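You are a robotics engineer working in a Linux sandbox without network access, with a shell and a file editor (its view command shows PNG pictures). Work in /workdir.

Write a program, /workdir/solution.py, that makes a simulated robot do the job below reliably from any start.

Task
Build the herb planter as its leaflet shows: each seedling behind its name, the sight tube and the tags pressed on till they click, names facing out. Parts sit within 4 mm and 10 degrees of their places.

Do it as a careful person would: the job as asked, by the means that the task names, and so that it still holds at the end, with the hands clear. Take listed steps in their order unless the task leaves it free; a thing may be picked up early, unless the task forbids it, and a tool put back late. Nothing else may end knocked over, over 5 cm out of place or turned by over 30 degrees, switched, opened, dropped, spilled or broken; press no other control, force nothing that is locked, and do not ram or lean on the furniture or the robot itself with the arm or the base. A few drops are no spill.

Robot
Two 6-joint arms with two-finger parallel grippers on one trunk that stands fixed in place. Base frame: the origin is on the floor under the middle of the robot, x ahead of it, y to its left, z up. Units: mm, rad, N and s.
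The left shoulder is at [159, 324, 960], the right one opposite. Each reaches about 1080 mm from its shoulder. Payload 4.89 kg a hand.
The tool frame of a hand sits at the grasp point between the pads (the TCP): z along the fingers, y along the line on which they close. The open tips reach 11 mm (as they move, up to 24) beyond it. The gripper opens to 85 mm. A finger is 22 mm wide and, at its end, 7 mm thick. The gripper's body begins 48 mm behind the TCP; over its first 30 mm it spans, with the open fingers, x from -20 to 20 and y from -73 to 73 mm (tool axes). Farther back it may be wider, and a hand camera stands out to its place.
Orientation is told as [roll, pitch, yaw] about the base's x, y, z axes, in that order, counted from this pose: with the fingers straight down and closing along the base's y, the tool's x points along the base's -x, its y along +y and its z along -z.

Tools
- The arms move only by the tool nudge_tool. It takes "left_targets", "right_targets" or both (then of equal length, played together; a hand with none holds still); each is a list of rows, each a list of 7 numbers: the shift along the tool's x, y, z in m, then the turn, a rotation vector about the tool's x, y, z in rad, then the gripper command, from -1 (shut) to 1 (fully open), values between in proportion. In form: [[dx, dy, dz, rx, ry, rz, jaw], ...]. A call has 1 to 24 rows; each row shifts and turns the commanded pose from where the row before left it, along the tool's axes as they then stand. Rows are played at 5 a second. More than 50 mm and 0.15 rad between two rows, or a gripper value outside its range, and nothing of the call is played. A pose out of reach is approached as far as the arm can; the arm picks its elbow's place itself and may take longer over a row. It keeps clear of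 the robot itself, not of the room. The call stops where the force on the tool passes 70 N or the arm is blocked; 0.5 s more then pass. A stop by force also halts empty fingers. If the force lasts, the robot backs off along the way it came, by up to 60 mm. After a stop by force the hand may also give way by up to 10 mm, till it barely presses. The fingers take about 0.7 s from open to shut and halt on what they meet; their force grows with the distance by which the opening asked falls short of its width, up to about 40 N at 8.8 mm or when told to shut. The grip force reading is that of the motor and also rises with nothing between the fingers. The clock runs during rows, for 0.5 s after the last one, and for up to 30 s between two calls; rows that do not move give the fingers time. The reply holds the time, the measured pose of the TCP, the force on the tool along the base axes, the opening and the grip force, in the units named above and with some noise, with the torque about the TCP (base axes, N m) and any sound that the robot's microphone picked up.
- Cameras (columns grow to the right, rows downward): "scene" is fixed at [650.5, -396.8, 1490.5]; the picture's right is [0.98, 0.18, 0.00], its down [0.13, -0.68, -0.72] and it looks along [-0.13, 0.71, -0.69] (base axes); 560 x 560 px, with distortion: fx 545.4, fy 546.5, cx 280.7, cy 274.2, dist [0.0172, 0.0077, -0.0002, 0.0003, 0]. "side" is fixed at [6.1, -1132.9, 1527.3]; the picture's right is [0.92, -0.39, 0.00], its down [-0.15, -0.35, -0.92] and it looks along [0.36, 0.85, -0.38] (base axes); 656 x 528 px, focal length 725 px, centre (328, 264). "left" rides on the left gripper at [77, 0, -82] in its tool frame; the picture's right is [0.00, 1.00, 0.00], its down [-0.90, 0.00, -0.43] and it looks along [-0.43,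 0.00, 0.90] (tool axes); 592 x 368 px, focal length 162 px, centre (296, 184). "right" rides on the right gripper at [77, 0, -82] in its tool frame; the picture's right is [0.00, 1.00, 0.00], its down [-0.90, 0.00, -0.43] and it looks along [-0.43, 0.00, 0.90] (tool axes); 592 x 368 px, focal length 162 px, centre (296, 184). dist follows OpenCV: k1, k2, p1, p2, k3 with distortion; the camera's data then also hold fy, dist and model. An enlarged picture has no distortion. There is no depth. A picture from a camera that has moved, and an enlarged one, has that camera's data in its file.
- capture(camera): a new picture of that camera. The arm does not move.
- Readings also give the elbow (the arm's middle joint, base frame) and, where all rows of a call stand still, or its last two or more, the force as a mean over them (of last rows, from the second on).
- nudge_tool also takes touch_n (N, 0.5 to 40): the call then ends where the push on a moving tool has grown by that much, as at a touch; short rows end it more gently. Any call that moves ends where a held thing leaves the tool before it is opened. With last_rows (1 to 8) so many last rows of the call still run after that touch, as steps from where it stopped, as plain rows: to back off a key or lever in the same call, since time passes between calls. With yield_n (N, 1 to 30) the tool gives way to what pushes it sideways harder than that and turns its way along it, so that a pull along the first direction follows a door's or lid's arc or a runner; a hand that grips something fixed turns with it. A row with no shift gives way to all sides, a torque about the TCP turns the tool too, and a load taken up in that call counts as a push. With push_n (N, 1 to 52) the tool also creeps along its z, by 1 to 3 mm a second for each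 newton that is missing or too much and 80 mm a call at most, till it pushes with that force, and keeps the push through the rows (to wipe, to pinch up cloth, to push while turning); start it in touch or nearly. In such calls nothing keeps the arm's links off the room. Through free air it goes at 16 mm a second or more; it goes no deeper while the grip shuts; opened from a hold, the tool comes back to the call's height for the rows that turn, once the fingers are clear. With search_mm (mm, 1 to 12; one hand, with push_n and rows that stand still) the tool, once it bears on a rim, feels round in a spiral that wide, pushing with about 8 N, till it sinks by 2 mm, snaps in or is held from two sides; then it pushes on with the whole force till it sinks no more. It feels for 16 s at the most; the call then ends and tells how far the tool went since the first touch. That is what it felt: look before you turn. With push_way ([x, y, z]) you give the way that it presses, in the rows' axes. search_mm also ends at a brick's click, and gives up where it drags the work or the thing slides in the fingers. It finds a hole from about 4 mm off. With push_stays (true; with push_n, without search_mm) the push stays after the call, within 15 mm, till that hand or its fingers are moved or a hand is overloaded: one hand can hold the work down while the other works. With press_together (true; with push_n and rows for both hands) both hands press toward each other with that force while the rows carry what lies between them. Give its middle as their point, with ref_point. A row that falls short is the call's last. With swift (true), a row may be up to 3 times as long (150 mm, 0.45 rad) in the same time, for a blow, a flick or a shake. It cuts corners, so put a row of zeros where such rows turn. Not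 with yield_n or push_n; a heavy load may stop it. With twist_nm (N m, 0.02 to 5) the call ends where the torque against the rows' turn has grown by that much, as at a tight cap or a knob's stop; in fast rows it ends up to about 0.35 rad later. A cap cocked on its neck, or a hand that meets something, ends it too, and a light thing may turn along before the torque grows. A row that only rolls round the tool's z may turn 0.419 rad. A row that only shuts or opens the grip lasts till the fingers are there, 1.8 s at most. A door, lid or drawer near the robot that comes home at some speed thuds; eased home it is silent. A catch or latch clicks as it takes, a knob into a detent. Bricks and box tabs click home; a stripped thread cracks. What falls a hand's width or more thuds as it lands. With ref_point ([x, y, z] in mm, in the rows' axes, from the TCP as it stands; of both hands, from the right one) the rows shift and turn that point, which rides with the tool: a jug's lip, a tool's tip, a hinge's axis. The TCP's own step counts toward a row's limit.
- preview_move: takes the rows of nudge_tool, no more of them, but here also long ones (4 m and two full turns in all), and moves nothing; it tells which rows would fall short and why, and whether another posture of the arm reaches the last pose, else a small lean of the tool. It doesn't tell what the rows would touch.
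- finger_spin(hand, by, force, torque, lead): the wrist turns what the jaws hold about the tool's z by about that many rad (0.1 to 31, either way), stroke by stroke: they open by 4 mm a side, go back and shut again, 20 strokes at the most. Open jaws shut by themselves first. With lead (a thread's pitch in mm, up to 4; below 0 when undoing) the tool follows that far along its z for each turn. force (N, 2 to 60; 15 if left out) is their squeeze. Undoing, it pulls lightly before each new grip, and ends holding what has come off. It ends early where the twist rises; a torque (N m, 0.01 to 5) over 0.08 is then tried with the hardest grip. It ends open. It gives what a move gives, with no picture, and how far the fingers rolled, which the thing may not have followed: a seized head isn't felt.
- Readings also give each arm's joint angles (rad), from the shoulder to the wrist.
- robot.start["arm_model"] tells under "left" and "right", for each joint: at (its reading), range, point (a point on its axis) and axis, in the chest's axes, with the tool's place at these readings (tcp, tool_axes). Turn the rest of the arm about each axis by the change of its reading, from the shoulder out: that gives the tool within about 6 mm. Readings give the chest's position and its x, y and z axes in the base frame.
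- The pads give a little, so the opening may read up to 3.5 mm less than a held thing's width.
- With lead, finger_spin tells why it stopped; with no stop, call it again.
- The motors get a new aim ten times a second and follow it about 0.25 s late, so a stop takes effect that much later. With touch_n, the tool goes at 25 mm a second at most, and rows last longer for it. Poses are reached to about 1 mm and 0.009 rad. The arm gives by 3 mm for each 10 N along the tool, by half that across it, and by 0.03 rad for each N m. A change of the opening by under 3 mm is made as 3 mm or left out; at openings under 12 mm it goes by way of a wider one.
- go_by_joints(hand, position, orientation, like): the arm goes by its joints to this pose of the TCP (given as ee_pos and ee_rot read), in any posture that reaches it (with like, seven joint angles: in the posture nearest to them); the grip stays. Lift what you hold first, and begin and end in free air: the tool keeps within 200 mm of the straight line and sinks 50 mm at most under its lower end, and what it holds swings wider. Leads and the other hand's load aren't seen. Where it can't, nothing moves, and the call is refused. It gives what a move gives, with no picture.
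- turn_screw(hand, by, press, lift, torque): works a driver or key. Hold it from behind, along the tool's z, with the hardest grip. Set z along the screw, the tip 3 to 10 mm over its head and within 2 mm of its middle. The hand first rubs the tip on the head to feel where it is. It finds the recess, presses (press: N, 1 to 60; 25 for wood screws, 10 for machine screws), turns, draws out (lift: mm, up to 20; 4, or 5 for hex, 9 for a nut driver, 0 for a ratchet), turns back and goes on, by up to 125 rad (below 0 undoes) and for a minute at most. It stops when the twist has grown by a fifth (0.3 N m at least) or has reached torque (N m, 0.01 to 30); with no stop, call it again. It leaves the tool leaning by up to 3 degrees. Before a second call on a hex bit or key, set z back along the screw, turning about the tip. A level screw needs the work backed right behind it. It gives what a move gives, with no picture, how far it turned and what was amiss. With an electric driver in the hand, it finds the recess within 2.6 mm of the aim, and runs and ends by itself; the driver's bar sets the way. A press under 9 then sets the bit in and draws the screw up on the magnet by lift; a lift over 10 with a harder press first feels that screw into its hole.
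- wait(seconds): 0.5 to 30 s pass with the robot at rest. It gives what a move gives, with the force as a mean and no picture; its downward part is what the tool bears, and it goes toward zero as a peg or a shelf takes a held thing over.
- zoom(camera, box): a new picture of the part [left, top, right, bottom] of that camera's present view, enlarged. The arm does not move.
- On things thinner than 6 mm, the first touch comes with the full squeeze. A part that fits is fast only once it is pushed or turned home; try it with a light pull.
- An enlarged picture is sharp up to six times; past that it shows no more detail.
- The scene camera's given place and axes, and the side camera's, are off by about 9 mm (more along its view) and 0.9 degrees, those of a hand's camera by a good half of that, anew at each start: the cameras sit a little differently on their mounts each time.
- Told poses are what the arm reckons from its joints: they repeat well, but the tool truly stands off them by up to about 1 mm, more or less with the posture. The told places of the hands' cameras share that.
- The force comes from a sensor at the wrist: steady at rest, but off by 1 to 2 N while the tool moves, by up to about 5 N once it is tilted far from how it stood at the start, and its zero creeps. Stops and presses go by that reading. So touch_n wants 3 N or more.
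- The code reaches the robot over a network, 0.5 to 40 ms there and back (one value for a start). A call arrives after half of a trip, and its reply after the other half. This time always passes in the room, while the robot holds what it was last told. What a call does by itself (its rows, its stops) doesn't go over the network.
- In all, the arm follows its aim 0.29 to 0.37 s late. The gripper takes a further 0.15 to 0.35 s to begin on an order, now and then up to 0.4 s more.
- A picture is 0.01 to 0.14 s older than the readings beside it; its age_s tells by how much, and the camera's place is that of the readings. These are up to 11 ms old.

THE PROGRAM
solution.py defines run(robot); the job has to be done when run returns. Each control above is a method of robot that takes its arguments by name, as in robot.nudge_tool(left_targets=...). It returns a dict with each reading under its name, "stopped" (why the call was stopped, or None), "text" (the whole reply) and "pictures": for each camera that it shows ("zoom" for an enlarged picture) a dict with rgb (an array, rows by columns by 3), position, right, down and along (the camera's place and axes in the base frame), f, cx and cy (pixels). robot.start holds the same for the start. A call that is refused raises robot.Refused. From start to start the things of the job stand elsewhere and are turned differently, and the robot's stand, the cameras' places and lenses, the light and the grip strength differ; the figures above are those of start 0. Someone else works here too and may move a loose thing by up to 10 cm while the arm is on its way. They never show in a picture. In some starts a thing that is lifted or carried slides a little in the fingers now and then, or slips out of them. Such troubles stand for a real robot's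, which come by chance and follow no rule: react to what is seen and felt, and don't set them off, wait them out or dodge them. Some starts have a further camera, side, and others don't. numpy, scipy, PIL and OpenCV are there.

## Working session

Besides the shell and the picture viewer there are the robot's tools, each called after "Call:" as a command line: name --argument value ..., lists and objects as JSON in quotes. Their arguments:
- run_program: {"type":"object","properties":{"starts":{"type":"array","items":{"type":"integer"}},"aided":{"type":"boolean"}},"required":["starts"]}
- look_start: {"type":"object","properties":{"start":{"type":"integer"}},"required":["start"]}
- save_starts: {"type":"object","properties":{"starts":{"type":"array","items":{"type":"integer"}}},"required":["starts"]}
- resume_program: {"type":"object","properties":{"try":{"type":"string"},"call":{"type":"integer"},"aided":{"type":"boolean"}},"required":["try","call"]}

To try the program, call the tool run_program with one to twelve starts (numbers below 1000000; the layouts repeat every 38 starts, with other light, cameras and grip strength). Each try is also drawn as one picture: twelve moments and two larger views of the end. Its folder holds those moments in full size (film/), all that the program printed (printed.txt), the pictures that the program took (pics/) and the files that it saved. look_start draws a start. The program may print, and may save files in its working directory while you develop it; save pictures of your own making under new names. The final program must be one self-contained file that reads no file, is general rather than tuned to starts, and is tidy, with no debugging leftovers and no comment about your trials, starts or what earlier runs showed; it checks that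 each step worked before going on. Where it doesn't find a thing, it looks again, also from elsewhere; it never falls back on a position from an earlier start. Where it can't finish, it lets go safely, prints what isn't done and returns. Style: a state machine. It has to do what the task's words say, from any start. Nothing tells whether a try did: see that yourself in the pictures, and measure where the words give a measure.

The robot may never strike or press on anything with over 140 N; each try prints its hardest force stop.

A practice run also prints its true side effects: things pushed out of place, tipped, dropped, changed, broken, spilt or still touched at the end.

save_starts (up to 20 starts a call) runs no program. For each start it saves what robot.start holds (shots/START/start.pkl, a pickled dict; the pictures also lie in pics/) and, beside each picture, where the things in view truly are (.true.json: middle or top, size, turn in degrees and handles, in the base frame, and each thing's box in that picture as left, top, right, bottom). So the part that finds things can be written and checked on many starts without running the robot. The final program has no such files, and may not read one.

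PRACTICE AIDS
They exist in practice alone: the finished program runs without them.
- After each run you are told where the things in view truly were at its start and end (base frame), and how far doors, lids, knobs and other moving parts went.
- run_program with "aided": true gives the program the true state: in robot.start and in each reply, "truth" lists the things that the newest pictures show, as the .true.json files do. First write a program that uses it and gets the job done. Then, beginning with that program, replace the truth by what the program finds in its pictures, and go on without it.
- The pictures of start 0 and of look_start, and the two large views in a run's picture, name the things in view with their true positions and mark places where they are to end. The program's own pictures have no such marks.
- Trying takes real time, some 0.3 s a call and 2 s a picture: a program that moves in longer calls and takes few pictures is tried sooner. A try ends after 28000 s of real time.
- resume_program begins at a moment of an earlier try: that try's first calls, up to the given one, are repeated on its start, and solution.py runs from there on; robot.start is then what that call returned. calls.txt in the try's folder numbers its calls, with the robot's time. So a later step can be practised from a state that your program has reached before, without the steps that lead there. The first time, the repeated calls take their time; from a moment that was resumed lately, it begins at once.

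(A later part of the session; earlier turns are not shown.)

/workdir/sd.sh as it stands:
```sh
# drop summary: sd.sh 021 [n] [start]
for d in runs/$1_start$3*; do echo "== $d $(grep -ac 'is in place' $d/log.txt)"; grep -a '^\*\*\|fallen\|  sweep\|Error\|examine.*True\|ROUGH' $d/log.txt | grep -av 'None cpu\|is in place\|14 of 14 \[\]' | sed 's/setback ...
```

Call:
run_program --starts '[94,103,104,105,106,107,108,109,110,111,112,113]' --aided true

```text
start 94: the program ran to its end; ended at 1629 s after 1227 calls; force stops 0; side effects: none; picture: runs/030_start94/film.png
truly, at the start (base frame, mm): planter trough middle [765.0, 358.0, 772.0], turned -92.0 degrees; planter deck middle [635.0, 326.0, 751.0], turned -93.0 degrees; felt wick middle [583.0, 613.0, 753.0], turned 172.0 degrees; herb pot middle [804.0, 621.0, 765.0], turned -13.0 degrees; basil seedling middle [716.0, 56.0, 791.0], turned -93.0 degrees; felt wick middle [484.0, 633.0, 753.0], turned -92.0 degrees; herb pot middle [794.0, 546.0, 765.0], turned -94.0 degrees; coriander seedling middle [765.0, 145.0, 791.0], turned -94.0 degrees; felt wick middle [672.0, 657.0, 753.0], turned -16.0 degrees; herb pot middle [709.0, 595.0, 765.0], turned 176.0 degrees; chive seedling middle [640.0, 62.0, 791.0], turned -83.0 degrees; water float middle [553.0, 400.0, 783.0], turned 2.0 degrees; purple name tag middle [551.0, 215.0, 748.0], turned 12.0 degrees; green name tag middle [552.0, 120.0, 748.0], turned 82.0 degrees; yellow name tag middle [524.0, 287.0, 748.0], turned 114.0 degrees; sight tube middle [513.0, 456.0, 753.0], turned 98.0 degrees
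truly, at the end (base frame, mm): planter trough middle [765.0, 358.0, 772.0], turned -92.0 degrees; planter deck middle [782.0, 357.0, 809.0], turned -92.0 degrees; felt wick middle [782.0, 386.0, 760.0], turned 97.0 degrees; herb pot middle [781.0, 319.0, 798.0], turned -134.0 degrees; basil seedling middle [784.0, 450.0, 828.0], turned -50.0 degrees; felt wick middle [784.0, 452.0, 760.0], turned -141.0 degrees; herb pot middle [782.0, 384.0, 798.0], turned -117.0 degrees; coriander seedling middle [782.0, 385.0, 828.0], turned -5.0 degrees; felt wick middle [781.0, 320.0, 760.0], turned -104.0 degrees; herb pot middle [784.0, 451.0, 798.0], turned 99.0 degrees; chive seedling middle [781.0, 320.0, 828.0], turned -55.0 degrees; water float middle [778.0, 255.0, 790.0], turned -15.0 degrees; purple name tag middle [729.0, 453.0, 767.0], turned -92.0 degrees; green name tag middle [728.0, 387.0, 767.0], turned -91.0 degrees; yellow name tag middle [726.0, 321.0, 767.0], turned -92.0 degrees; sight tube middle [779.0, 255.0, 835.0], turned 163.0 degrees
done 15 real 2449 cpu 196

start 103: the program ran to its end; ended at 1139 s after 876 calls; force stops 0; side effects: none; picture: runs/030_start103/film.png
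truly, at the start (base frame, mm): planter trough middle [611.0, 442.0, 772.0], turned -89.0 degrees; planter deck middle [471.0, 421.0, 751.0], turned -93.0 degrees; felt wick middle [395.0, 434.0, 753.0], turned 147.0 degrees; herb pot middle [383.0, 583.0, 765.0], turned 0.0 degrees; basil seedling middle [524.0, 187.0, 791.0], turned -116.0 degrees; felt wick middle [464.0, 628.0, 753.0], turned 26.0 degrees; herb pot middle [621.0, 622.0, 765.0], turned 175.0 degrees; coriander seedling middle [651.0, 242.0, 791.0], turned -105.0 degrees; felt wick middle [344.0, 507.0, 753.0], turned -165.0 degrees; herb pot middle [673.0, 749.0, 765.0], turned 133.0 degrees; chive seedling middle [635.0, 131.0, 791.0], turned -90.0 degrees; water float middle [357.0, 705.0, 783.0], turned -77.0 degrees; purple name tag middle [353.0, 267.0, 748.0], turned 47.0 degrees; green name tag middle [442.0, 191.0, 757.0], turned -98.0 degrees; yellow name tag middle [382.0, 344.0, 757.0], turned -101.0 degrees; sight tube middle [504.0, 704.0, 753.0], turned 35.0 degrees
truly, at the end (base frame, mm): planter trough middle [611.0, 442.0, 772.0], turned -89.0 degrees; planter deck middle [627.0, 442.0, 809.0], turned -89.0 degrees; felt wick middle [625.0, 536.0, 760.0], turned -178.0 degrees; herb pot middle [625.0, 535.0, 798.0], turned -14.0 degrees; basil seedling middle [625.0, 535.0, 828.0], turned -25.0 degrees; felt wick middle [627.0, 470.0, 760.0], turned 4.0 degrees; herb pot middle [625.0, 469.0, 798.0], turned 147.0 degrees; coriander seedling middle [626.0, 469.0, 828.0], turned -44.0 degrees; felt wick middle [628.0, 404.0, 760.0], turned 161.0 degrees; herb pot middle [627.0, 403.0, 798.0], turned 45.0 degrees; chive seedling middle [627.0, 404.0, 828.0], turned -88.0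 degrees; water float middle [629.0, 339.0, 790.0], turned -136.0 degrees; purple name tag middle [570.0, 535.0, 767.0], turned -89.0 degrees; green name tag middle [571.0, 469.0, 767.0], turned -89.0 degrees; yellow name tag middle [573.0, 403.0, 767.0], turned -89.0 degrees; sight tube middle [629.0, 340.0, 835.0], turned 179.0 degrees
done 15 real 1860 cpu 115

start 104: the program ran to its end; ended at 1183 s after 887 calls; force stops 0; side effects: none; picture: runs/030_start104/film.png
truly, at the start (base frame, mm): planter trough middle [646.0, 398.0, 772.0], turned -96.0 degrees; planter deck middle [531.0, 402.0, 751.0], turned -91.0 degrees; felt wick middle [394.0, 580.0, 753.0], turned -178.0 degrees; herb pot middle [778.0, 674.0, 765.0], turned 8.0 degrees; basil seedling middle [541.0, 117.0, 791.0], turned -125.0 degrees; felt wick middle [393.0, 623.0, 753.0], turned 121.0 degrees; herb pot middle [669.0, 600.0, 765.0], turned -81.0 degrees; coriander seedling middle [617.0, 143.0, 791.0], turned -62.0 degrees; felt wick middle [475.0, 594.0, 753.0], turned -128.0 degrees; herb pot middle [546.0, 655.0, 765.0], turned -152.0 degrees; chive seedling middle [789.0, 122.0, 791.0], turned -111.0 degrees; water float middle [411.0, 419.0, 783.0], turned -62.0 degrees; purple name tag middle [414.0, 196.0, 748.0], turned -114.0 degrees; green name tag middle [522.0, 218.0, 757.0], turned -76.0 degrees; yellow name tag middle [437.0, 306.0, 748.0], turned 21.0 degrees; sight tube middle [531.0, 571.0, 753.0], turned -178.0 degrees
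truly, at the end (base frame, mm): planter trough middle [645.0, 399.0, 772.0], turned -95.0 degrees; planter deck middle [662.0, 397.0, 809.0], turned -96.0 degrees; felt wick middle [657.0, 359.0, 760.0], turned 150.0 degrees; herb pot middle [658.0, 359.0, 798.0], turned 3.0 degrees; basil seedling middle [672.0, 491.0, 828.0], turned -82.0 degrees; felt wick middle [664.0, 425.0, 760.0], turned 64.0 degrees; herb pot middle [671.0, 490.0, 798.0], turned -72.0 degrees; coriander seedling middle [666.0, 424.0, 828.0], turned 8.0 degrees; felt wick middle [670.0, 491.0, 760.0], turned -133.0 degrees; herb pot middle [665.0, 425.0, 798.0], turned 173.0 degrees; chive seedling middle [658.0, 359.0, 828.0], turned -87.0 degrees; water float middle [651.0, 296.0, 790.0], turned -82.0 degrees; purple name tag middle [616.0, 496.0, 767.0], turned -95.0 degrees; green name tag middle [609.0, 430.0, 767.0], turned -95.0 degrees; yellow name tag middle [603.0, 365.0, 767.0], turned -96.0 degrees; sight tube middle [652.0, 295.0, 835.0], turned 175.0 degrees
done 15 real 1905 cpu 113

start 105: the program ran to its end; ended at 1200 s after 882 calls; force stops 0; side effects: none; picture: runs/030_start105/film.png
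truly, at the start (base frame, mm): planter trough middle [651.0, 325.0, 772.0], turned -79.0 degrees; planter deck middle [519.0, 345.0, 751.0], turned -90.0 degrees; felt wick middle [427.0, 546.0, 753.0], turned 152.0 degrees; herb pot middle [412.0, 613.0, 765.0], turned 176.0 degrees; basil seedling middle [553.0, 91.0, 791.0], turned -105.0 degrees; felt wick middle [403.0, 406.0, 753.0], turned -71.0 degrees; herb pot middle [441.0, 473.0, 765.0], turned -176.0 degrees; coriander seedling middle [668.0, 125.0, 791.0], turned -100.0 degrees; felt wick middle [615.0, 122.0, 753.0], turned -78.0 degrees; herb pot middle [606.0, 620.0, 765.0], turned -168.0 degrees; chive seedling middle [701.0, 33.0, 791.0], turned -89.0 degrees; water float middle [739.0, 634.0, 783.0], turned -79.0 degrees; purple name tag middle [412.0, 148.0, 748.0], turned 6.0 degrees; green name tag middle [484.0, 84.0, 757.0], turned -98.0 degrees; yellow name tag middle [421.0, 224.0, 748.0], turned 113.0 degrees; sight tube middle [482.0, 564.0, 753.0], turned 98.0 degrees
truly, at the end (base frame, mm): planter trough middle [651.0, 325.0, 772.0], turned -79.0 degrees; planter deck middle [667.0, 327.0, 809.0], turned -79.0 degrees; felt wick middle [675.0, 290.0, 760.0], turned 118.0 degrees; herb pot middle [663.0, 354.0, 798.0], turned 113.0 degrees; basil seedling middle [650.0, 419.0, 828.0], turned -48.0 degrees; felt wick middle [649.0, 420.0, 760.0], turned -73.0 degrees; herb pot middle [649.0, 419.0, 798.0], turned -180.0 degrees; coriander seedling middle [664.0, 353.0, 828.0], turned -133.0 degrees; felt wick middle [662.0, 355.0, 760.0], turned -56.0 degrees; herb pot middle [674.0, 290.0, 798.0], turned 128.0 degrees; chive seedling middle [675.0, 290.0, 828.0], turned -62.0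 degrees; water float middle [688.0, 227.0, 790.0], turned 173.0 degrees; purple name tag middle [595.0, 409.0, 767.0], turned -79.0 degrees; green name tag middle [608.0, 344.0, 767.0], turned -79.0 degrees; yellow name tag middle [621.0, 280.0, 767.0], turned -79.0 degrees; sight tube middle [687.0, 227.0, 835.0], turned 37.0 degrees
done 15 real 1895 cpu 105

start 106: the program ran to its end; ended at 1029 s after 790 calls; force stops 0; side effects: none; picture: runs/030_start106/film.png
truly, at the start (base frame, mm): planter trough middle [628.0, 407.0, 772.0], turned -91.0 degrees; planter deck middle [503.0, 394.0, 751.0], turned -83.0 degrees; felt wick middle [412.0, 438.0, 753.0], turned -6.0 degrees; herb pot middle [683.0, 722.0, 765.0], turned -136.0 degrees; basil seedling middle [572.0, 170.0, 791.0], turned -83.0 degrees; felt wick middle [599.0, 576.0, 753.0], turned -100.0 degrees; herb pot middle [688.0, 622.0, 765.0], turned 43.0 degrees; coriander seedling middle [696.0, 206.0, 791.0], turned 62.0 degrees; felt wick middle [486.0, 620.0, 753.0], turned 117.0 degrees; herb pot middle [396.0, 630.0, 765.0], turned -120.0 degrees; chive seedling middle [690.0, 84.0, 791.0], turned -116.0 degrees; water float middle [713.0, 439.0, 783.0], turned 162.0 degrees; purple name tag middle [408.0, 258.0, 757.0], turned -91.0 degrees; green name tag middle [617.0, 95.0, 757.0], turned -66.0 degrees; yellow name tag middle [396.0, 353.0, 748.0], turned 95.0 degrees; sight tube middle [546.0, 650.0, 753.0], turned -29.0 degrees
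truly, at the end (base frame, mm): planter trough middle [628.0, 407.0, 772.0], turned -91.0 degrees; planter deck middle [644.0, 407.0, 809.0], turned -91.0 degrees; felt wick middle [645.0, 435.0, 760.0], turned -36.0 degrees; herb pot middle [644.0, 370.0, 798.0], turned 103.0 degrees; basil seedling middle [645.0, 501.0, 828.0], turned 6.0 degrees; felt wick middle [644.0, 369.0, 760.0], turned -69.0 degrees; herb pot middle [644.0, 435.0, 798.0], turned 28.0 degrees; coriander seedling middle [644.0, 434.0, 828.0], turned 121.0 degrees; felt wick middle [645.0, 501.0, 760.0], turned 115.0 degrees; herb pot middle [645.0, 501.0, 798.0], turned -136.0 degrees; chive seedling middle [645.0, 370.0, 828.0], turned -102.0 degrees; water float middle [643.0, 304.0, 790.0], turned 161.0 degrees; purple name tag middle [590.0, 501.0, 767.0], turned -91.0 degrees; green name tag middle [590.0, 435.0, 767.0], turned -91.0 degrees; yellow name tag middle [589.0, 369.0, 767.0], turned -90.0 degrees; sight tube middle [643.0, 305.0, 835.0], turned -47.0 degrees
done 15 real 1823 cpu 104

start 107: the program ran to its end; ended at 1037 s after 761 calls; force stops 0; side effects: none; picture: runs/030_start107/film.png
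truly, at the start (base frame, mm): planter trough middle [731.0, 245.0, 772.0], turned -90.0 degrees; planter deck middle [619.0, 245.0, 751.0], turned -90.0 degrees; felt wick middle [607.0, 424.0, 753.0], turned 74.0 degrees; herb pot middle [612.0, 545.0, 765.0], turned 69.0 degrees; basil seedling middle [676.0, -54.0, 791.0], turned -119.0 degrees; felt wick middle [813.0, 396.0, 753.0], turned 92.0 degrees; herb pot middle [499.0, 464.0, 765.0], turned 147.0 degrees; coriander seedling middle [770.0, 43.0, 791.0], turned -98.0 degrees; felt wick middle [823.0, 328.0, 753.0], turned -12.0 degrees; herb pot middle [726.0, 478.0, 765.0], turned 59.0 degrees; chive seedling middle [840.0, 14.0, 791.0], turned -103.0 degrees; water float middle [478.0, 297.0, 783.0], turned -94.0 degrees; purple name tag middle [535.0, 100.0, 748.0], turned -81.0 degrees; green name tag middle [558.0, -7.0, 748.0], turned 159.0 degrees; yellow name tag middle [493.0, 205.0, 748.0], turned 115.0 degrees; sight tube middle [654.0, 473.0, 763.0], turned -88.0 degrees
truly, at the end (base frame, mm): planter trough middle [731.0, 245.0, 772.0], turned -90.0 degrees; planter deck middle [747.0, 245.0, 809.0], turned -90.0 degrees; felt wick middle [747.0, 207.0, 760.0], turned 43.0 degrees; herb pot middle [748.0, 206.0, 798.0], turned -171.0 degrees; basil seedling middle [749.0, 339.0, 828.0], turned -119.0 degrees; felt wick middle [747.0, 339.0, 760.0], turned 68.0 degrees; herb pot middle [748.0, 339.0, 798.0], turned 117.0 degrees; coriander seedling middle [748.0, 271.0, 828.0], turned -128.0 degrees; herb pot middle [748.0, 272.0, 798.0], turned 87.0 degrees; chive seedling middle [749.0, 205.0, 828.0], turned -88.0 degrees; water float middle [747.0, 142.0, 790.0], turned -108.0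 degrees; purple name tag middle [692.0, 339.0, 767.0], turned -90.0 degrees; green name tag middle [692.0, 273.0, 767.0], turned -90.0 degrees; yellow name tag middle [692.0, 207.0, 767.0], turned -90.0 degrees; sight tube middle [747.0, 143.0, 835.0], turned 167.0 degrees
done 15 real 1725 cpu 101

start 108: the program ran to its end; ended at 1037 s after 773 calls; force stops 0; side effects: none; picture: runs/030_start108/film.png
truly, at the start (base frame, mm): planter trough middle [742.0, 414.0, 772.0], turned -91.0 degrees; planter deck middle [620.0, 350.0, 751.0], turned -86.0 degrees; felt wick middle [882.0, 642.0, 753.0], turned -58.0 degrees; herb pot middle [758.0, 675.0, 765.0], turned 122.0 degrees; basil seedling middle [686.0, 99.0, 791.0], turned -112.0 degrees; felt wick middle [475.0, 411.0, 753.0], turned 25.0 degrees; herb pot middle [777.0, 595.0, 765.0], turned -90.0 degrees; coriander seedling middle [714.0, 176.0, 791.0], turned -132.0 degrees; felt wick middle [554.0, 135.0, 753.0], turned 88.0 degrees; herb pot middle [659.0, 613.0, 765.0], turned 32.0 degrees; chive seedling middle [780.0, 144.0, 791.0], turned -92.0 degrees; water float middle [512.0, 535.0, 783.0], turned 100.0 degrees; purple name tag middle [519.0, 235.0, 757.0], turned -110.0 degrees; green name tag middle [619.0, 133.0, 757.0], turned -70.0 degrees; yellow name tag middle [539.0, 325.0, 748.0], turned 118.0 degrees; sight tube middle [505.0, 482.0, 753.0], turned -175.0 degrees
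truly, at the end (base frame, mm): planter trough middle [742.0, 415.0, 772.0], turned -91.0 degrees; planter deck middle [759.0, 414.0, 809.0], turned -91.0 degrees; felt wick middle [758.0, 376.0, 760.0], turned -131.0 degrees; herb pot middle [759.0, 375.0, 798.0], turned 31.0 degrees; basil seedling middle [759.0, 508.0, 828.0], turned -22.0 degrees; felt wick middle [759.0, 442.0, 760.0], turned -13.0 degrees; herb pot middle [758.0, 441.0, 798.0], turned -106.0 degrees; coriander seedling middle [759.0, 442.0, 828.0], turned -73.0 degrees; felt wick middle [760.0, 508.0, 760.0], turned 145.0 degrees; herb pot middle [760.0, 508.0, 798.0], turned 31.0 degrees; chive seedling middle [759.0, 375.0, 828.0], turned -63.0 degrees; water float middle [757.0, 313.0, 790.0], turned 84.0 degrees; purple name tag middle [705.0, 509.0, 767.0], turned -91.0 degrees; green name tag middle [704.0, 443.0, 767.0], turned -91.0 degrees; yellow name tag middle [703.0, 377.0, 767.0], turned -91.0 degrees; sight tube middle [757.0, 312.0, 835.0], turned -44.0 degrees
done 15 real 1801 cpu 104

start 109: the program ran to its end; ended at 1164 s after 854 calls; force stops 0; side effects: none; picture: runs/030_start109/film.png
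truly, at the start (base frame, mm): planter trough middle [687.0, 291.0, 772.0], turned -82.0 degrees; planter deck middle [569.0, 295.0, 751.0], turned -90.0 degrees; felt wick middle [499.0, 427.0, 753.0], turned -21.0 degrees; herb pot middle [702.0, 541.0, 765.0], turned 97.0 degrees; basil seedling middle [587.0, 107.0, 791.0], turned -112.0 degrees; felt wick middle [431.0, 152.0, 753.0], turned 113.0 degrees; herb pot middle [472.0, 576.0, 765.0], turned 63.0 degrees; coriander seedling middle [715.0, 91.0, 791.0], turned -98.0 degrees; felt wick middle [625.0, 473.0, 753.0], turned 26.0 degrees; herb pot middle [891.0, 561.0, 765.0], turned -171.0 degrees; chive seedling middle [734.0, 18.0, 791.0], turned -78.0 degrees; water float middle [564.0, 469.0, 783.0], turned -35.0 degrees; purple name tag middle [493.0, 171.0, 757.0], turned -123.0 degrees; green name tag middle [469.0, 87.0, 757.0], turned -93.0 degrees; yellow name tag middle [461.0, 272.0, 748.0], turned -173.0 degrees; sight tube middle [588.0, 565.0, 753.0], turned -94.0 degrees
truly, at the end (base frame, mm): planter trough middle [690.0, 288.0, 772.0], turned -82.0 degrees; planter deck middle [706.0, 291.0, 809.0], turned -82.0 degrees; felt wick middle [694.0, 384.0, 760.0], turned -24.0 degrees; herb pot middle [702.0, 319.0, 798.0], turned 31.0 degrees; basil seedling middle [694.0, 384.0, 828.0], turned -60.0 degrees; felt wick middle [703.0, 318.0, 760.0], turned 132.0 degrees; herb pot middle [693.0, 384.0, 798.0], turned 41.0 degrees; coriander seedling middle [702.0, 318.0, 828.0], turned -120.0 degrees; felt wick middle [712.0, 253.0, 760.0], turned 30.0 degrees; herb pot middle [711.0, 253.0, 798.0], turned 107.0 degrees; chive seedling middle [711.0, 253.0, 828.0], turned -55.0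 degrees; water float middle [720.0, 189.0, 790.0], turned -87.0 degrees; purple name tag middle [639.0, 376.0, 767.0], turned -82.0 degrees; green name tag middle [648.0, 310.0, 767.0], turned -82.0 degrees; yellow name tag middle [657.0, 245.0, 767.0], turned -82.0 degrees; sight tube middle [720.0, 190.0, 835.0], turned 158.0 degrees
done 15 real 1892 cpu 117

start 110: the program ran to its end; ended at 1134 s after 858 calls; force stops 0; side effects: none; picture: runs/030_start110/film.png
truly, at the start (base frame, mm): planter trough middle [684.0, 225.0, 772.0], turned -93.0 degrees; planter deck middle [570.0, 220.0, 751.0], turned -91.0 degrees; felt wick middle [493.0, 433.0, 753.0], turned 63.0 degrees; herb pot middle [617.0, 413.0, 765.0], turned 15.0 degrees; basil seedling middle [591.0, -58.0, 791.0], turned -106.0 degrees; felt wick middle [501.0, 290.0, 753.0], turned -90.0 degrees; herb pot middle [892.0, 512.0, 765.0], turned 77.0 degrees; coriander seedling middle [686.0, 34.0, 791.0], turned -114.0 degrees; felt wick middle [505.0, 536.0, 753.0], turned -65.0 degrees; herb pot middle [672.0, 530.0, 765.0], turned -41.0 degrees; chive seedling middle [676.0, -69.0, 791.0], turned 66.0 degrees; water float middle [551.0, 469.0, 783.0], turned 159.0 degrees; purple name tag middle [470.0, 117.0, 748.0], turned -102.0 degrees; green name tag middle [560.0, 26.0, 757.0], turned -88.0 degrees; yellow name tag middle [476.0, 219.0, 748.0], turned 59.0 degrees; sight tube middle [441.0, 413.0, 763.0], turned -79.0 degrees
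truly, at the end (base frame, mm): planter trough middle [684.0, 226.0, 772.0], turned -93.0 degrees; planter deck middle [701.0, 224.0, 809.0], turned -93.0 degrees; felt wick middle [702.0, 253.0, 760.0], turned 45.0 degrees; herb pot middle [705.0, 318.0, 798.0], turned -17.0 degrees; basil seedling middle [706.0, 318.0, 828.0], turned -93.0 degrees; felt wick middle [705.0, 319.0, 760.0], turned 151.0 degrees; herb pot middle [699.0, 186.0, 798.0], turned -136.0 degrees; coriander seedling middle [703.0, 252.0, 828.0], turned -147.0 degrees; felt wick middle [698.0, 187.0, 760.0], turned -121.0 degrees; herb pot middle [702.0, 252.0, 798.0], turned -148.0 degrees; chive seedling middle [699.0, 186.0, 828.0], turned 93.0 degrees; water float middle [695.0, 123.0, 790.0], turned 112.0 degrees; purple name tag middle [650.0, 321.0, 767.0], turned -93.0 degrees; green name tag middle [647.0, 255.0, 767.0], turned -94.0 degrees; yellow name tag middle [644.0, 189.0, 767.0], turned -93.0 degrees; sight tube middle [696.0, 122.0, 835.0], turned 172.0 degrees
done 15 real 1811 cpu 95

start 111: the program ran to its end; ended at 1217 s after 922 calls; force stops 0; side effects: none; picture: runs/030_start111/film.png
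truly, at the start (base frame, mm): planter trough middle [645.0, 398.0, 772.0], turned -95.0 degrees; planter deck middle [523.0, 387.0, 751.0], turned -91.0 degrees; felt wick middle [422.0, 351.0, 753.0], turned 81.0 degrees; herb pot middle [588.0, 596.0, 765.0], turned 36.0 degrees; basil seedling middle [547.0, 211.0, 791.0], turned -101.0 degrees; felt wick middle [411.0, 538.0, 753.0], turned -96.0 degrees; herb pot middle [502.0, 648.0, 765.0], turned -167.0 degrees; coriander seedling middle [673.0, 174.0, 791.0], turned 146.0 degrees; felt wick middle [409.0, 674.0, 753.0], turned 64.0 degrees; herb pot middle [856.0, 692.0, 765.0], turned 138.0 degrees; chive seedling middle [558.0, 107.0, 791.0], turned 135.0 degrees; water float middle [433.0, 402.0, 783.0], turned 140.0 degrees; purple name tag middle [406.0, 244.0, 748.0], turned 9.0 degrees; green name tag middle [476.0, 146.0, 757.0], turned -99.0 degrees; yellow name tag middle [424.0, 463.0, 757.0], turned -59.0 degrees; sight tube middle [469.0, 575.0, 753.0], turned 47.0 degrees
truly, at the end (base frame, mm): planter trough middle [645.0, 398.0, 772.0], turned -95.0 degrees; planter deck middle [662.0, 397.0, 809.0], turned -95.0 degrees; felt wick middle [664.0, 425.0, 760.0], turned 47.0 degrees; herb pot middle [671.0, 491.0, 798.0], turned 31.0 degrees; basil seedling middle [671.0, 490.0, 828.0], turned -91.0 degrees; felt wick middle [669.0, 490.0, 760.0], turned -164.0 degrees; herb pot middle [665.0, 425.0, 798.0], turned 172.0 degrees; coriander seedling middle [665.0, 426.0, 828.0], turned -169.0 degrees; felt wick middle [658.0, 359.0, 760.0], turned 25.0 degrees; herb pot middle [658.0, 360.0, 798.0], turned -62.0 degrees; chive seedling middle [658.0, 360.0, 828.0], turned 160.0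 degrees; water float middle [651.0, 295.0, 790.0], turned 136.0 degrees; purple name tag middle [615.0, 495.0, 767.0], turned -95.0 degrees; green name tag middle [609.0, 430.0, 767.0], turned -95.0 degrees; yellow name tag middle [603.0, 364.0, 767.0], turned -96.0 degrees; sight tube middle [653.0, 296.0, 835.0], turned 163.0 degrees
done 15 real 1924 cpu 113

start 112: the program ran to its end; ended at 1061 s after 816 calls; force stops 0; side effects: none; picture: runs/030_start112/film.png
truly, at the start (base frame, mm): planter trough middle [655.0, 383.0, 772.0], turned -95.0 degrees; planter deck middle [504.0, 356.0, 751.0], turned -91.0 degrees; felt wick middle [484.0, 695.0, 753.0], turned 136.0 degrees; herb pot middle [726.0, 674.0, 765.0], turned -13.0 degrees; basil seedling middle [561.0, 91.0, 791.0], turned -68.0 degrees; felt wick middle [642.0, 682.0, 753.0], turned 4.0 degrees; herb pot middle [616.0, 568.0, 765.0], turned -102.0 degrees; coriander seedling middle [624.0, 171.0, 791.0], turned -110.0 degrees; felt wick middle [531.0, 151.0, 753.0], turned -175.0 degrees; herb pot middle [410.0, 501.0, 765.0], turned 1.0 degrees; chive seedling middle [693.0, 96.0, 791.0], turned 43.0 degrees; water float middle [418.0, 623.0, 783.0], turned -38.0 degrees; purple name tag middle [438.0, 240.0, 757.0], turned -88.0 degrees; green name tag middle [442.0, 136.0, 748.0], turned -168.0 degrees; yellow name tag middle [424.0, 306.0, 748.0], turned -180.0 degrees; sight tube middle [476.0, 562.0, 753.0], turned 117.0 degrees
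truly, at the end (base frame, mm): planter trough middle [656.0, 383.0, 772.0], turned -95.0 degrees; planter deck middle [673.0, 382.0, 809.0], turned -95.0 degrees; felt wick middle [675.0, 410.0, 760.0], turned 63.0 degrees; herb pot middle [669.0, 344.0, 798.0], turned -109.0 degrees; basil seedling middle [683.0, 475.0, 828.0], turned 16.0 degrees; felt wick middle [668.0, 344.0, 760.0], turned -73.0 degrees; herb pot middle [676.0, 409.0, 798.0], turned -106.0 degrees; coriander seedling middle [676.0, 409.0, 828.0], turned -55.0 degrees; felt wick middle [681.0, 475.0, 760.0], turned -123.0 degrees; herb pot middle [682.0, 475.0, 798.0], turned -4.0 degrees; chive seedling middle [670.0, 344.0, 828.0], turned 68.0 degrees; water float middle [662.0, 279.0, 790.0], turned -88.0 degrees; purple name tag middle [626.0, 480.0, 767.0], turned -95.0 degrees; green name tag middle [620.0, 414.0, 767.0], turned -95.0 degrees; yellow name tag middle [614.0, 349.0, 767.0], turned -95.0 degrees; sight tube middle [663.0, 280.0, 835.0], turned -169.0 degrees
done 15 real 1835 cpu 96

start 113: the program ran to its end; ended at 1080 s after 812 calls; force stops 0; side effects: none; picture: runs/030_start113/film.png
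truly, at the start (base frame, mm): planter trough middle [623.0, 289.0, 772.0], turned -89.0 degrees; planter deck middle [514.0, 276.0, 751.0], turned -89.0 degrees; felt wick middle [461.0, 501.0, 753.0], turned -159.0 degrees; herb pot middle [634.0, 574.0, 765.0], turned 161.0 degrees; basil seedling middle [586.0, 10.0, 791.0], turned -87.0 degrees; felt wick middle [412.0, 447.0, 753.0], turned 146.0 degrees; herb pot middle [520.0, 589.0, 765.0], turned -58.0 degrees; coriander seedling middle [566.0, 109.0, 791.0], turned -88.0 degrees; felt wick middle [366.0, 232.0, 753.0], turned -96.0 degrees; herb pot middle [388.0, 553.0, 765.0], turned -23.0 degrees; chive seedling middle [716.0, 12.0, 791.0], turned -63.0 degrees; water float middle [709.0, 370.0, 783.0], turned -95.0 degrees; purple name tag middle [445.0, 178.0, 757.0], turned -94.0 degrees; green name tag middle [477.0, 45.0, 757.0], turned -106.0 degrees; yellow name tag middle [428.0, 341.0, 757.0], turned -81.0 degrees; sight tube middle [610.0, 488.0, 753.0], turned -153.0 degrees
truly, at the end (base frame, mm): planter trough middle [623.0, 291.0, 772.0], turned -90.0 degrees; planter deck middle [640.0, 290.0, 809.0], turned -90.0 degrees; felt wick middle [639.0, 385.0, 760.0], turned 169.0 degrees; herb pot middle [640.0, 253.0, 798.0], turned 72.0 degrees; basil seedling middle [640.0, 383.0, 828.0], turned -26.0 degrees; felt wick middle [640.0, 253.0, 760.0], turned 113.0 degrees; herb pot middle [641.0, 318.0, 798.0], turned -73.0 degrees; coriander seedling middle [641.0, 318.0, 828.0], turned 2.0 degrees; felt wick middle [639.0, 319.0, 760.0], turned -79.0 degrees; herb pot middle [640.0, 384.0, 798.0], turned -83.0 degrees; chive seedling middle [640.0, 252.0, 828.0], turned -153.0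 degrees; water float middle [640.0, 188.0, 790.0], turned -111.0 degrees; purple name tag middle [584.0, 385.0, 767.0], turned -90.0 degrees; green name tag middle [585.0, 319.0, 767.0], turned -90.0 degrees; yellow name tag middle [585.0, 253.0, 767.0], turned -90.0 degrees; sight tube middle [640.0, 188.0, 835.0], turned 169.0 degrees
done 15 real 1833 cpu 119
```

```bash
cd /workdir; bash sd.sh 030 14; grep -h -E "^ +#[0-9]+ \{\} [a-z]" runs/030_start*/log.txt | grep -v "left the tool" | head; grep -H "search_mm" runs/030_start*/log.txt runs/029_start*/log.txt | cut -c1-220
```

```text
== runs/030_start103 15
194 s grasp: the wick isn't between the fingers
  sweep ['wick'] [('wick', 0.94, [519.0, 609.0, 752.0])]
1132 s the planter is built
== runs/030_start104 15
676 s carry: the basil slipped
  sweep ['basil'] [('basil', 0.88, [539.0, 116.0, 768.0])]
1175 s the planter is built
== runs/030_start105 15
362 s grasp: the deck isn't between the fingers
  sweep [] []
1191 s the planter is built
== runs/030_start106 15
1021 s the planter is built
== runs/030_start107 15
1028 s the planter is built
== runs/030_start108 15
1030 s the planter is built
== runs/030_start109 15
897 s carry: the green tag slipped
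  sweep ['green tag'] [('green tag', 0.82, [478.0, 99.0, 757.0])]
1156 s the planter is built
== runs/030_start110 15
  sweep 14 of 14 [('green tag', 0.66, [560.0, 26.0, 757.0])]
  examine p17 green tag True 0.87 [560.  26. 757.] err [-0.4  0.1 -0. ] a179.4
1127 s the planter is built
== runs/030_start111 15
  sweep 14 of 14 [('yellow tag', 0.58, [424.0, 462.0, 758.0])]
  examine p17 yellow tag True 0.70 [424. 463. 758.] err [ 0.2 -0.3  1.1] a179.7
914 s carry: the purple tag slipped
  sweep ['purple tag'] [('purple tag', 0.87, [499.0, 325.0, 758.0])]
1210 s the planter is built
== runs/030_start112 15
1053 s the planter is built
== runs/030_start113 15
374 s insert: the deck slipped
  sweep [] []
1071 s the planter is built
== runs/030_start94 15
  sweep 14 of 14 [('wick', 0.64, [673.0, 656.0, 753.0])]
  sweep ['wick'] [('wick', 0.7, [673.0, 656.0, 753.0])]
316 s grasp: the wick isn't between the fingers
  sweep ['wick'] [('wick', 0.65, [732.0, 648.0, 753.0])]
466 s search_closely: no wick in sight
  sweep ['wick'] [('wick', 0.64, [732.0, 648.0, 753.0])]
623 s search_closely: no wick in sight
  sweep ['wick'] [('wick', 0.69, [732.0, 648.0, 753.0])]
1621 s the planter is built
runs/030_start104/log.txt:     #286 {'push_n': 10, 'search_mm': 3} it sank and bears again, or is held from two sides ['the left tool went since the first touch: [-0.6, 0.5, -3.4]'] off [-0.5 -0.3  0.7] F [-1.6, -0.6, 1.
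runs/030_start106/log.txt:     #284 {'push_n': 10, 'search_mm': 3} it sank and bears again, or is held from two sides ['the left tool went since the first touch: [-0.8, 0.3, -6.1]'] off [-0.7  0.6  0.2] F [1.0, 0.5, 0.1]
runs/030_start109/log.txt:     #287 {'push_n': 10, 'search_mm': 3} it sank and bears again, or is held from two sides ['the left tool went since the first touch: [3.1, -2.4, -5.7]'] off [ 4.1 -2.4  0.7] F [0.5, -1.0, 0.6
runs/030_start113/log.txt:     #366 {'push_n': 10, 'search_mm': 3} it sank and bears again, or is held from two sides ['the left tool went since the first touch: [0.6, 1.5, -7.3]'] off [ 1.4  1.9 -1.9] F [-0.6, -0.1, 0.6
runs/029_start102/log.txt:     #490 {'push_n': 30, 'search_mm': 3} it sank and bears again, or is held from two sides ['the left tool went since the first touch: [-0.4, -0.5, -7.7]', 'heard: snap'] off [ 1.  -1.5  2.1] F
runs/029_start98/log.txt:     #295 {'push_n': 10, 'search_mm': 3}  ['the left tool went since the first touch: [4.1, -3.0, -3.6]'] off [ 4.1 -3.  -0.1] F [-0.8, 5.3, 6.3] w 62.1
runs/029_start99/log.txt:     #316 {'push_n': 10, 'search_mm': 3} it sank and bears again, or is held from two sides ['the left tool went since the first touch: [-1.8, -0.4, -6.0]'] off [-1.2 -0.1  0.4] F [0.1, -0.9, 1.4
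```

```bash
cd /workdir && wc -l src/*.py && ls
```

```text
    93 src/a_geom.py
   186 src/b_kit.py
   413 src/c_vision.py
   307 src/d_survey.py
   154 src/e_arm.py
   456 src/f_plan.py
   577 src/g_job.py
  2186 total
base.py
build.py
dev.py
dims.pkl
dims.py
drops.py
ed.py
leaf.py
lg.sh
mont.py
multi.py
pics
plotc.py
probe.py
probe2.py
probe3.py
rect.py
replay.py
resume.txt
rooms.pkl
runs
sd.sh
shots
show.py
sm.sh
snap.py
solution.py
src
src_013
src_014
src_019b
src_021
src_025
src_027
src_029
start0
stats.pkl
stats.py
stop.py
t1.py
t_11.py
t_a.py
t_all.py
t_b.py
t_b12.py
t_b13.py
t_c.py
t_cand.py
t_cand2.py
t_clut.py
t_col.py
t_corner.py
t_corner2.py
t_d.py
t_deck.py
t_fall.py
t_float.py
t_hand.py
t_ik.py
t_leaf.py
t_ledge.py
t_lf.py
t_over.py
t_plan.py
t_rel.py
t_slip.py
t_survey.py
t_sv.py
t_tilt.py
t_w.py
t_why.py
t_world.py
t_y.py
truth.py
v
```

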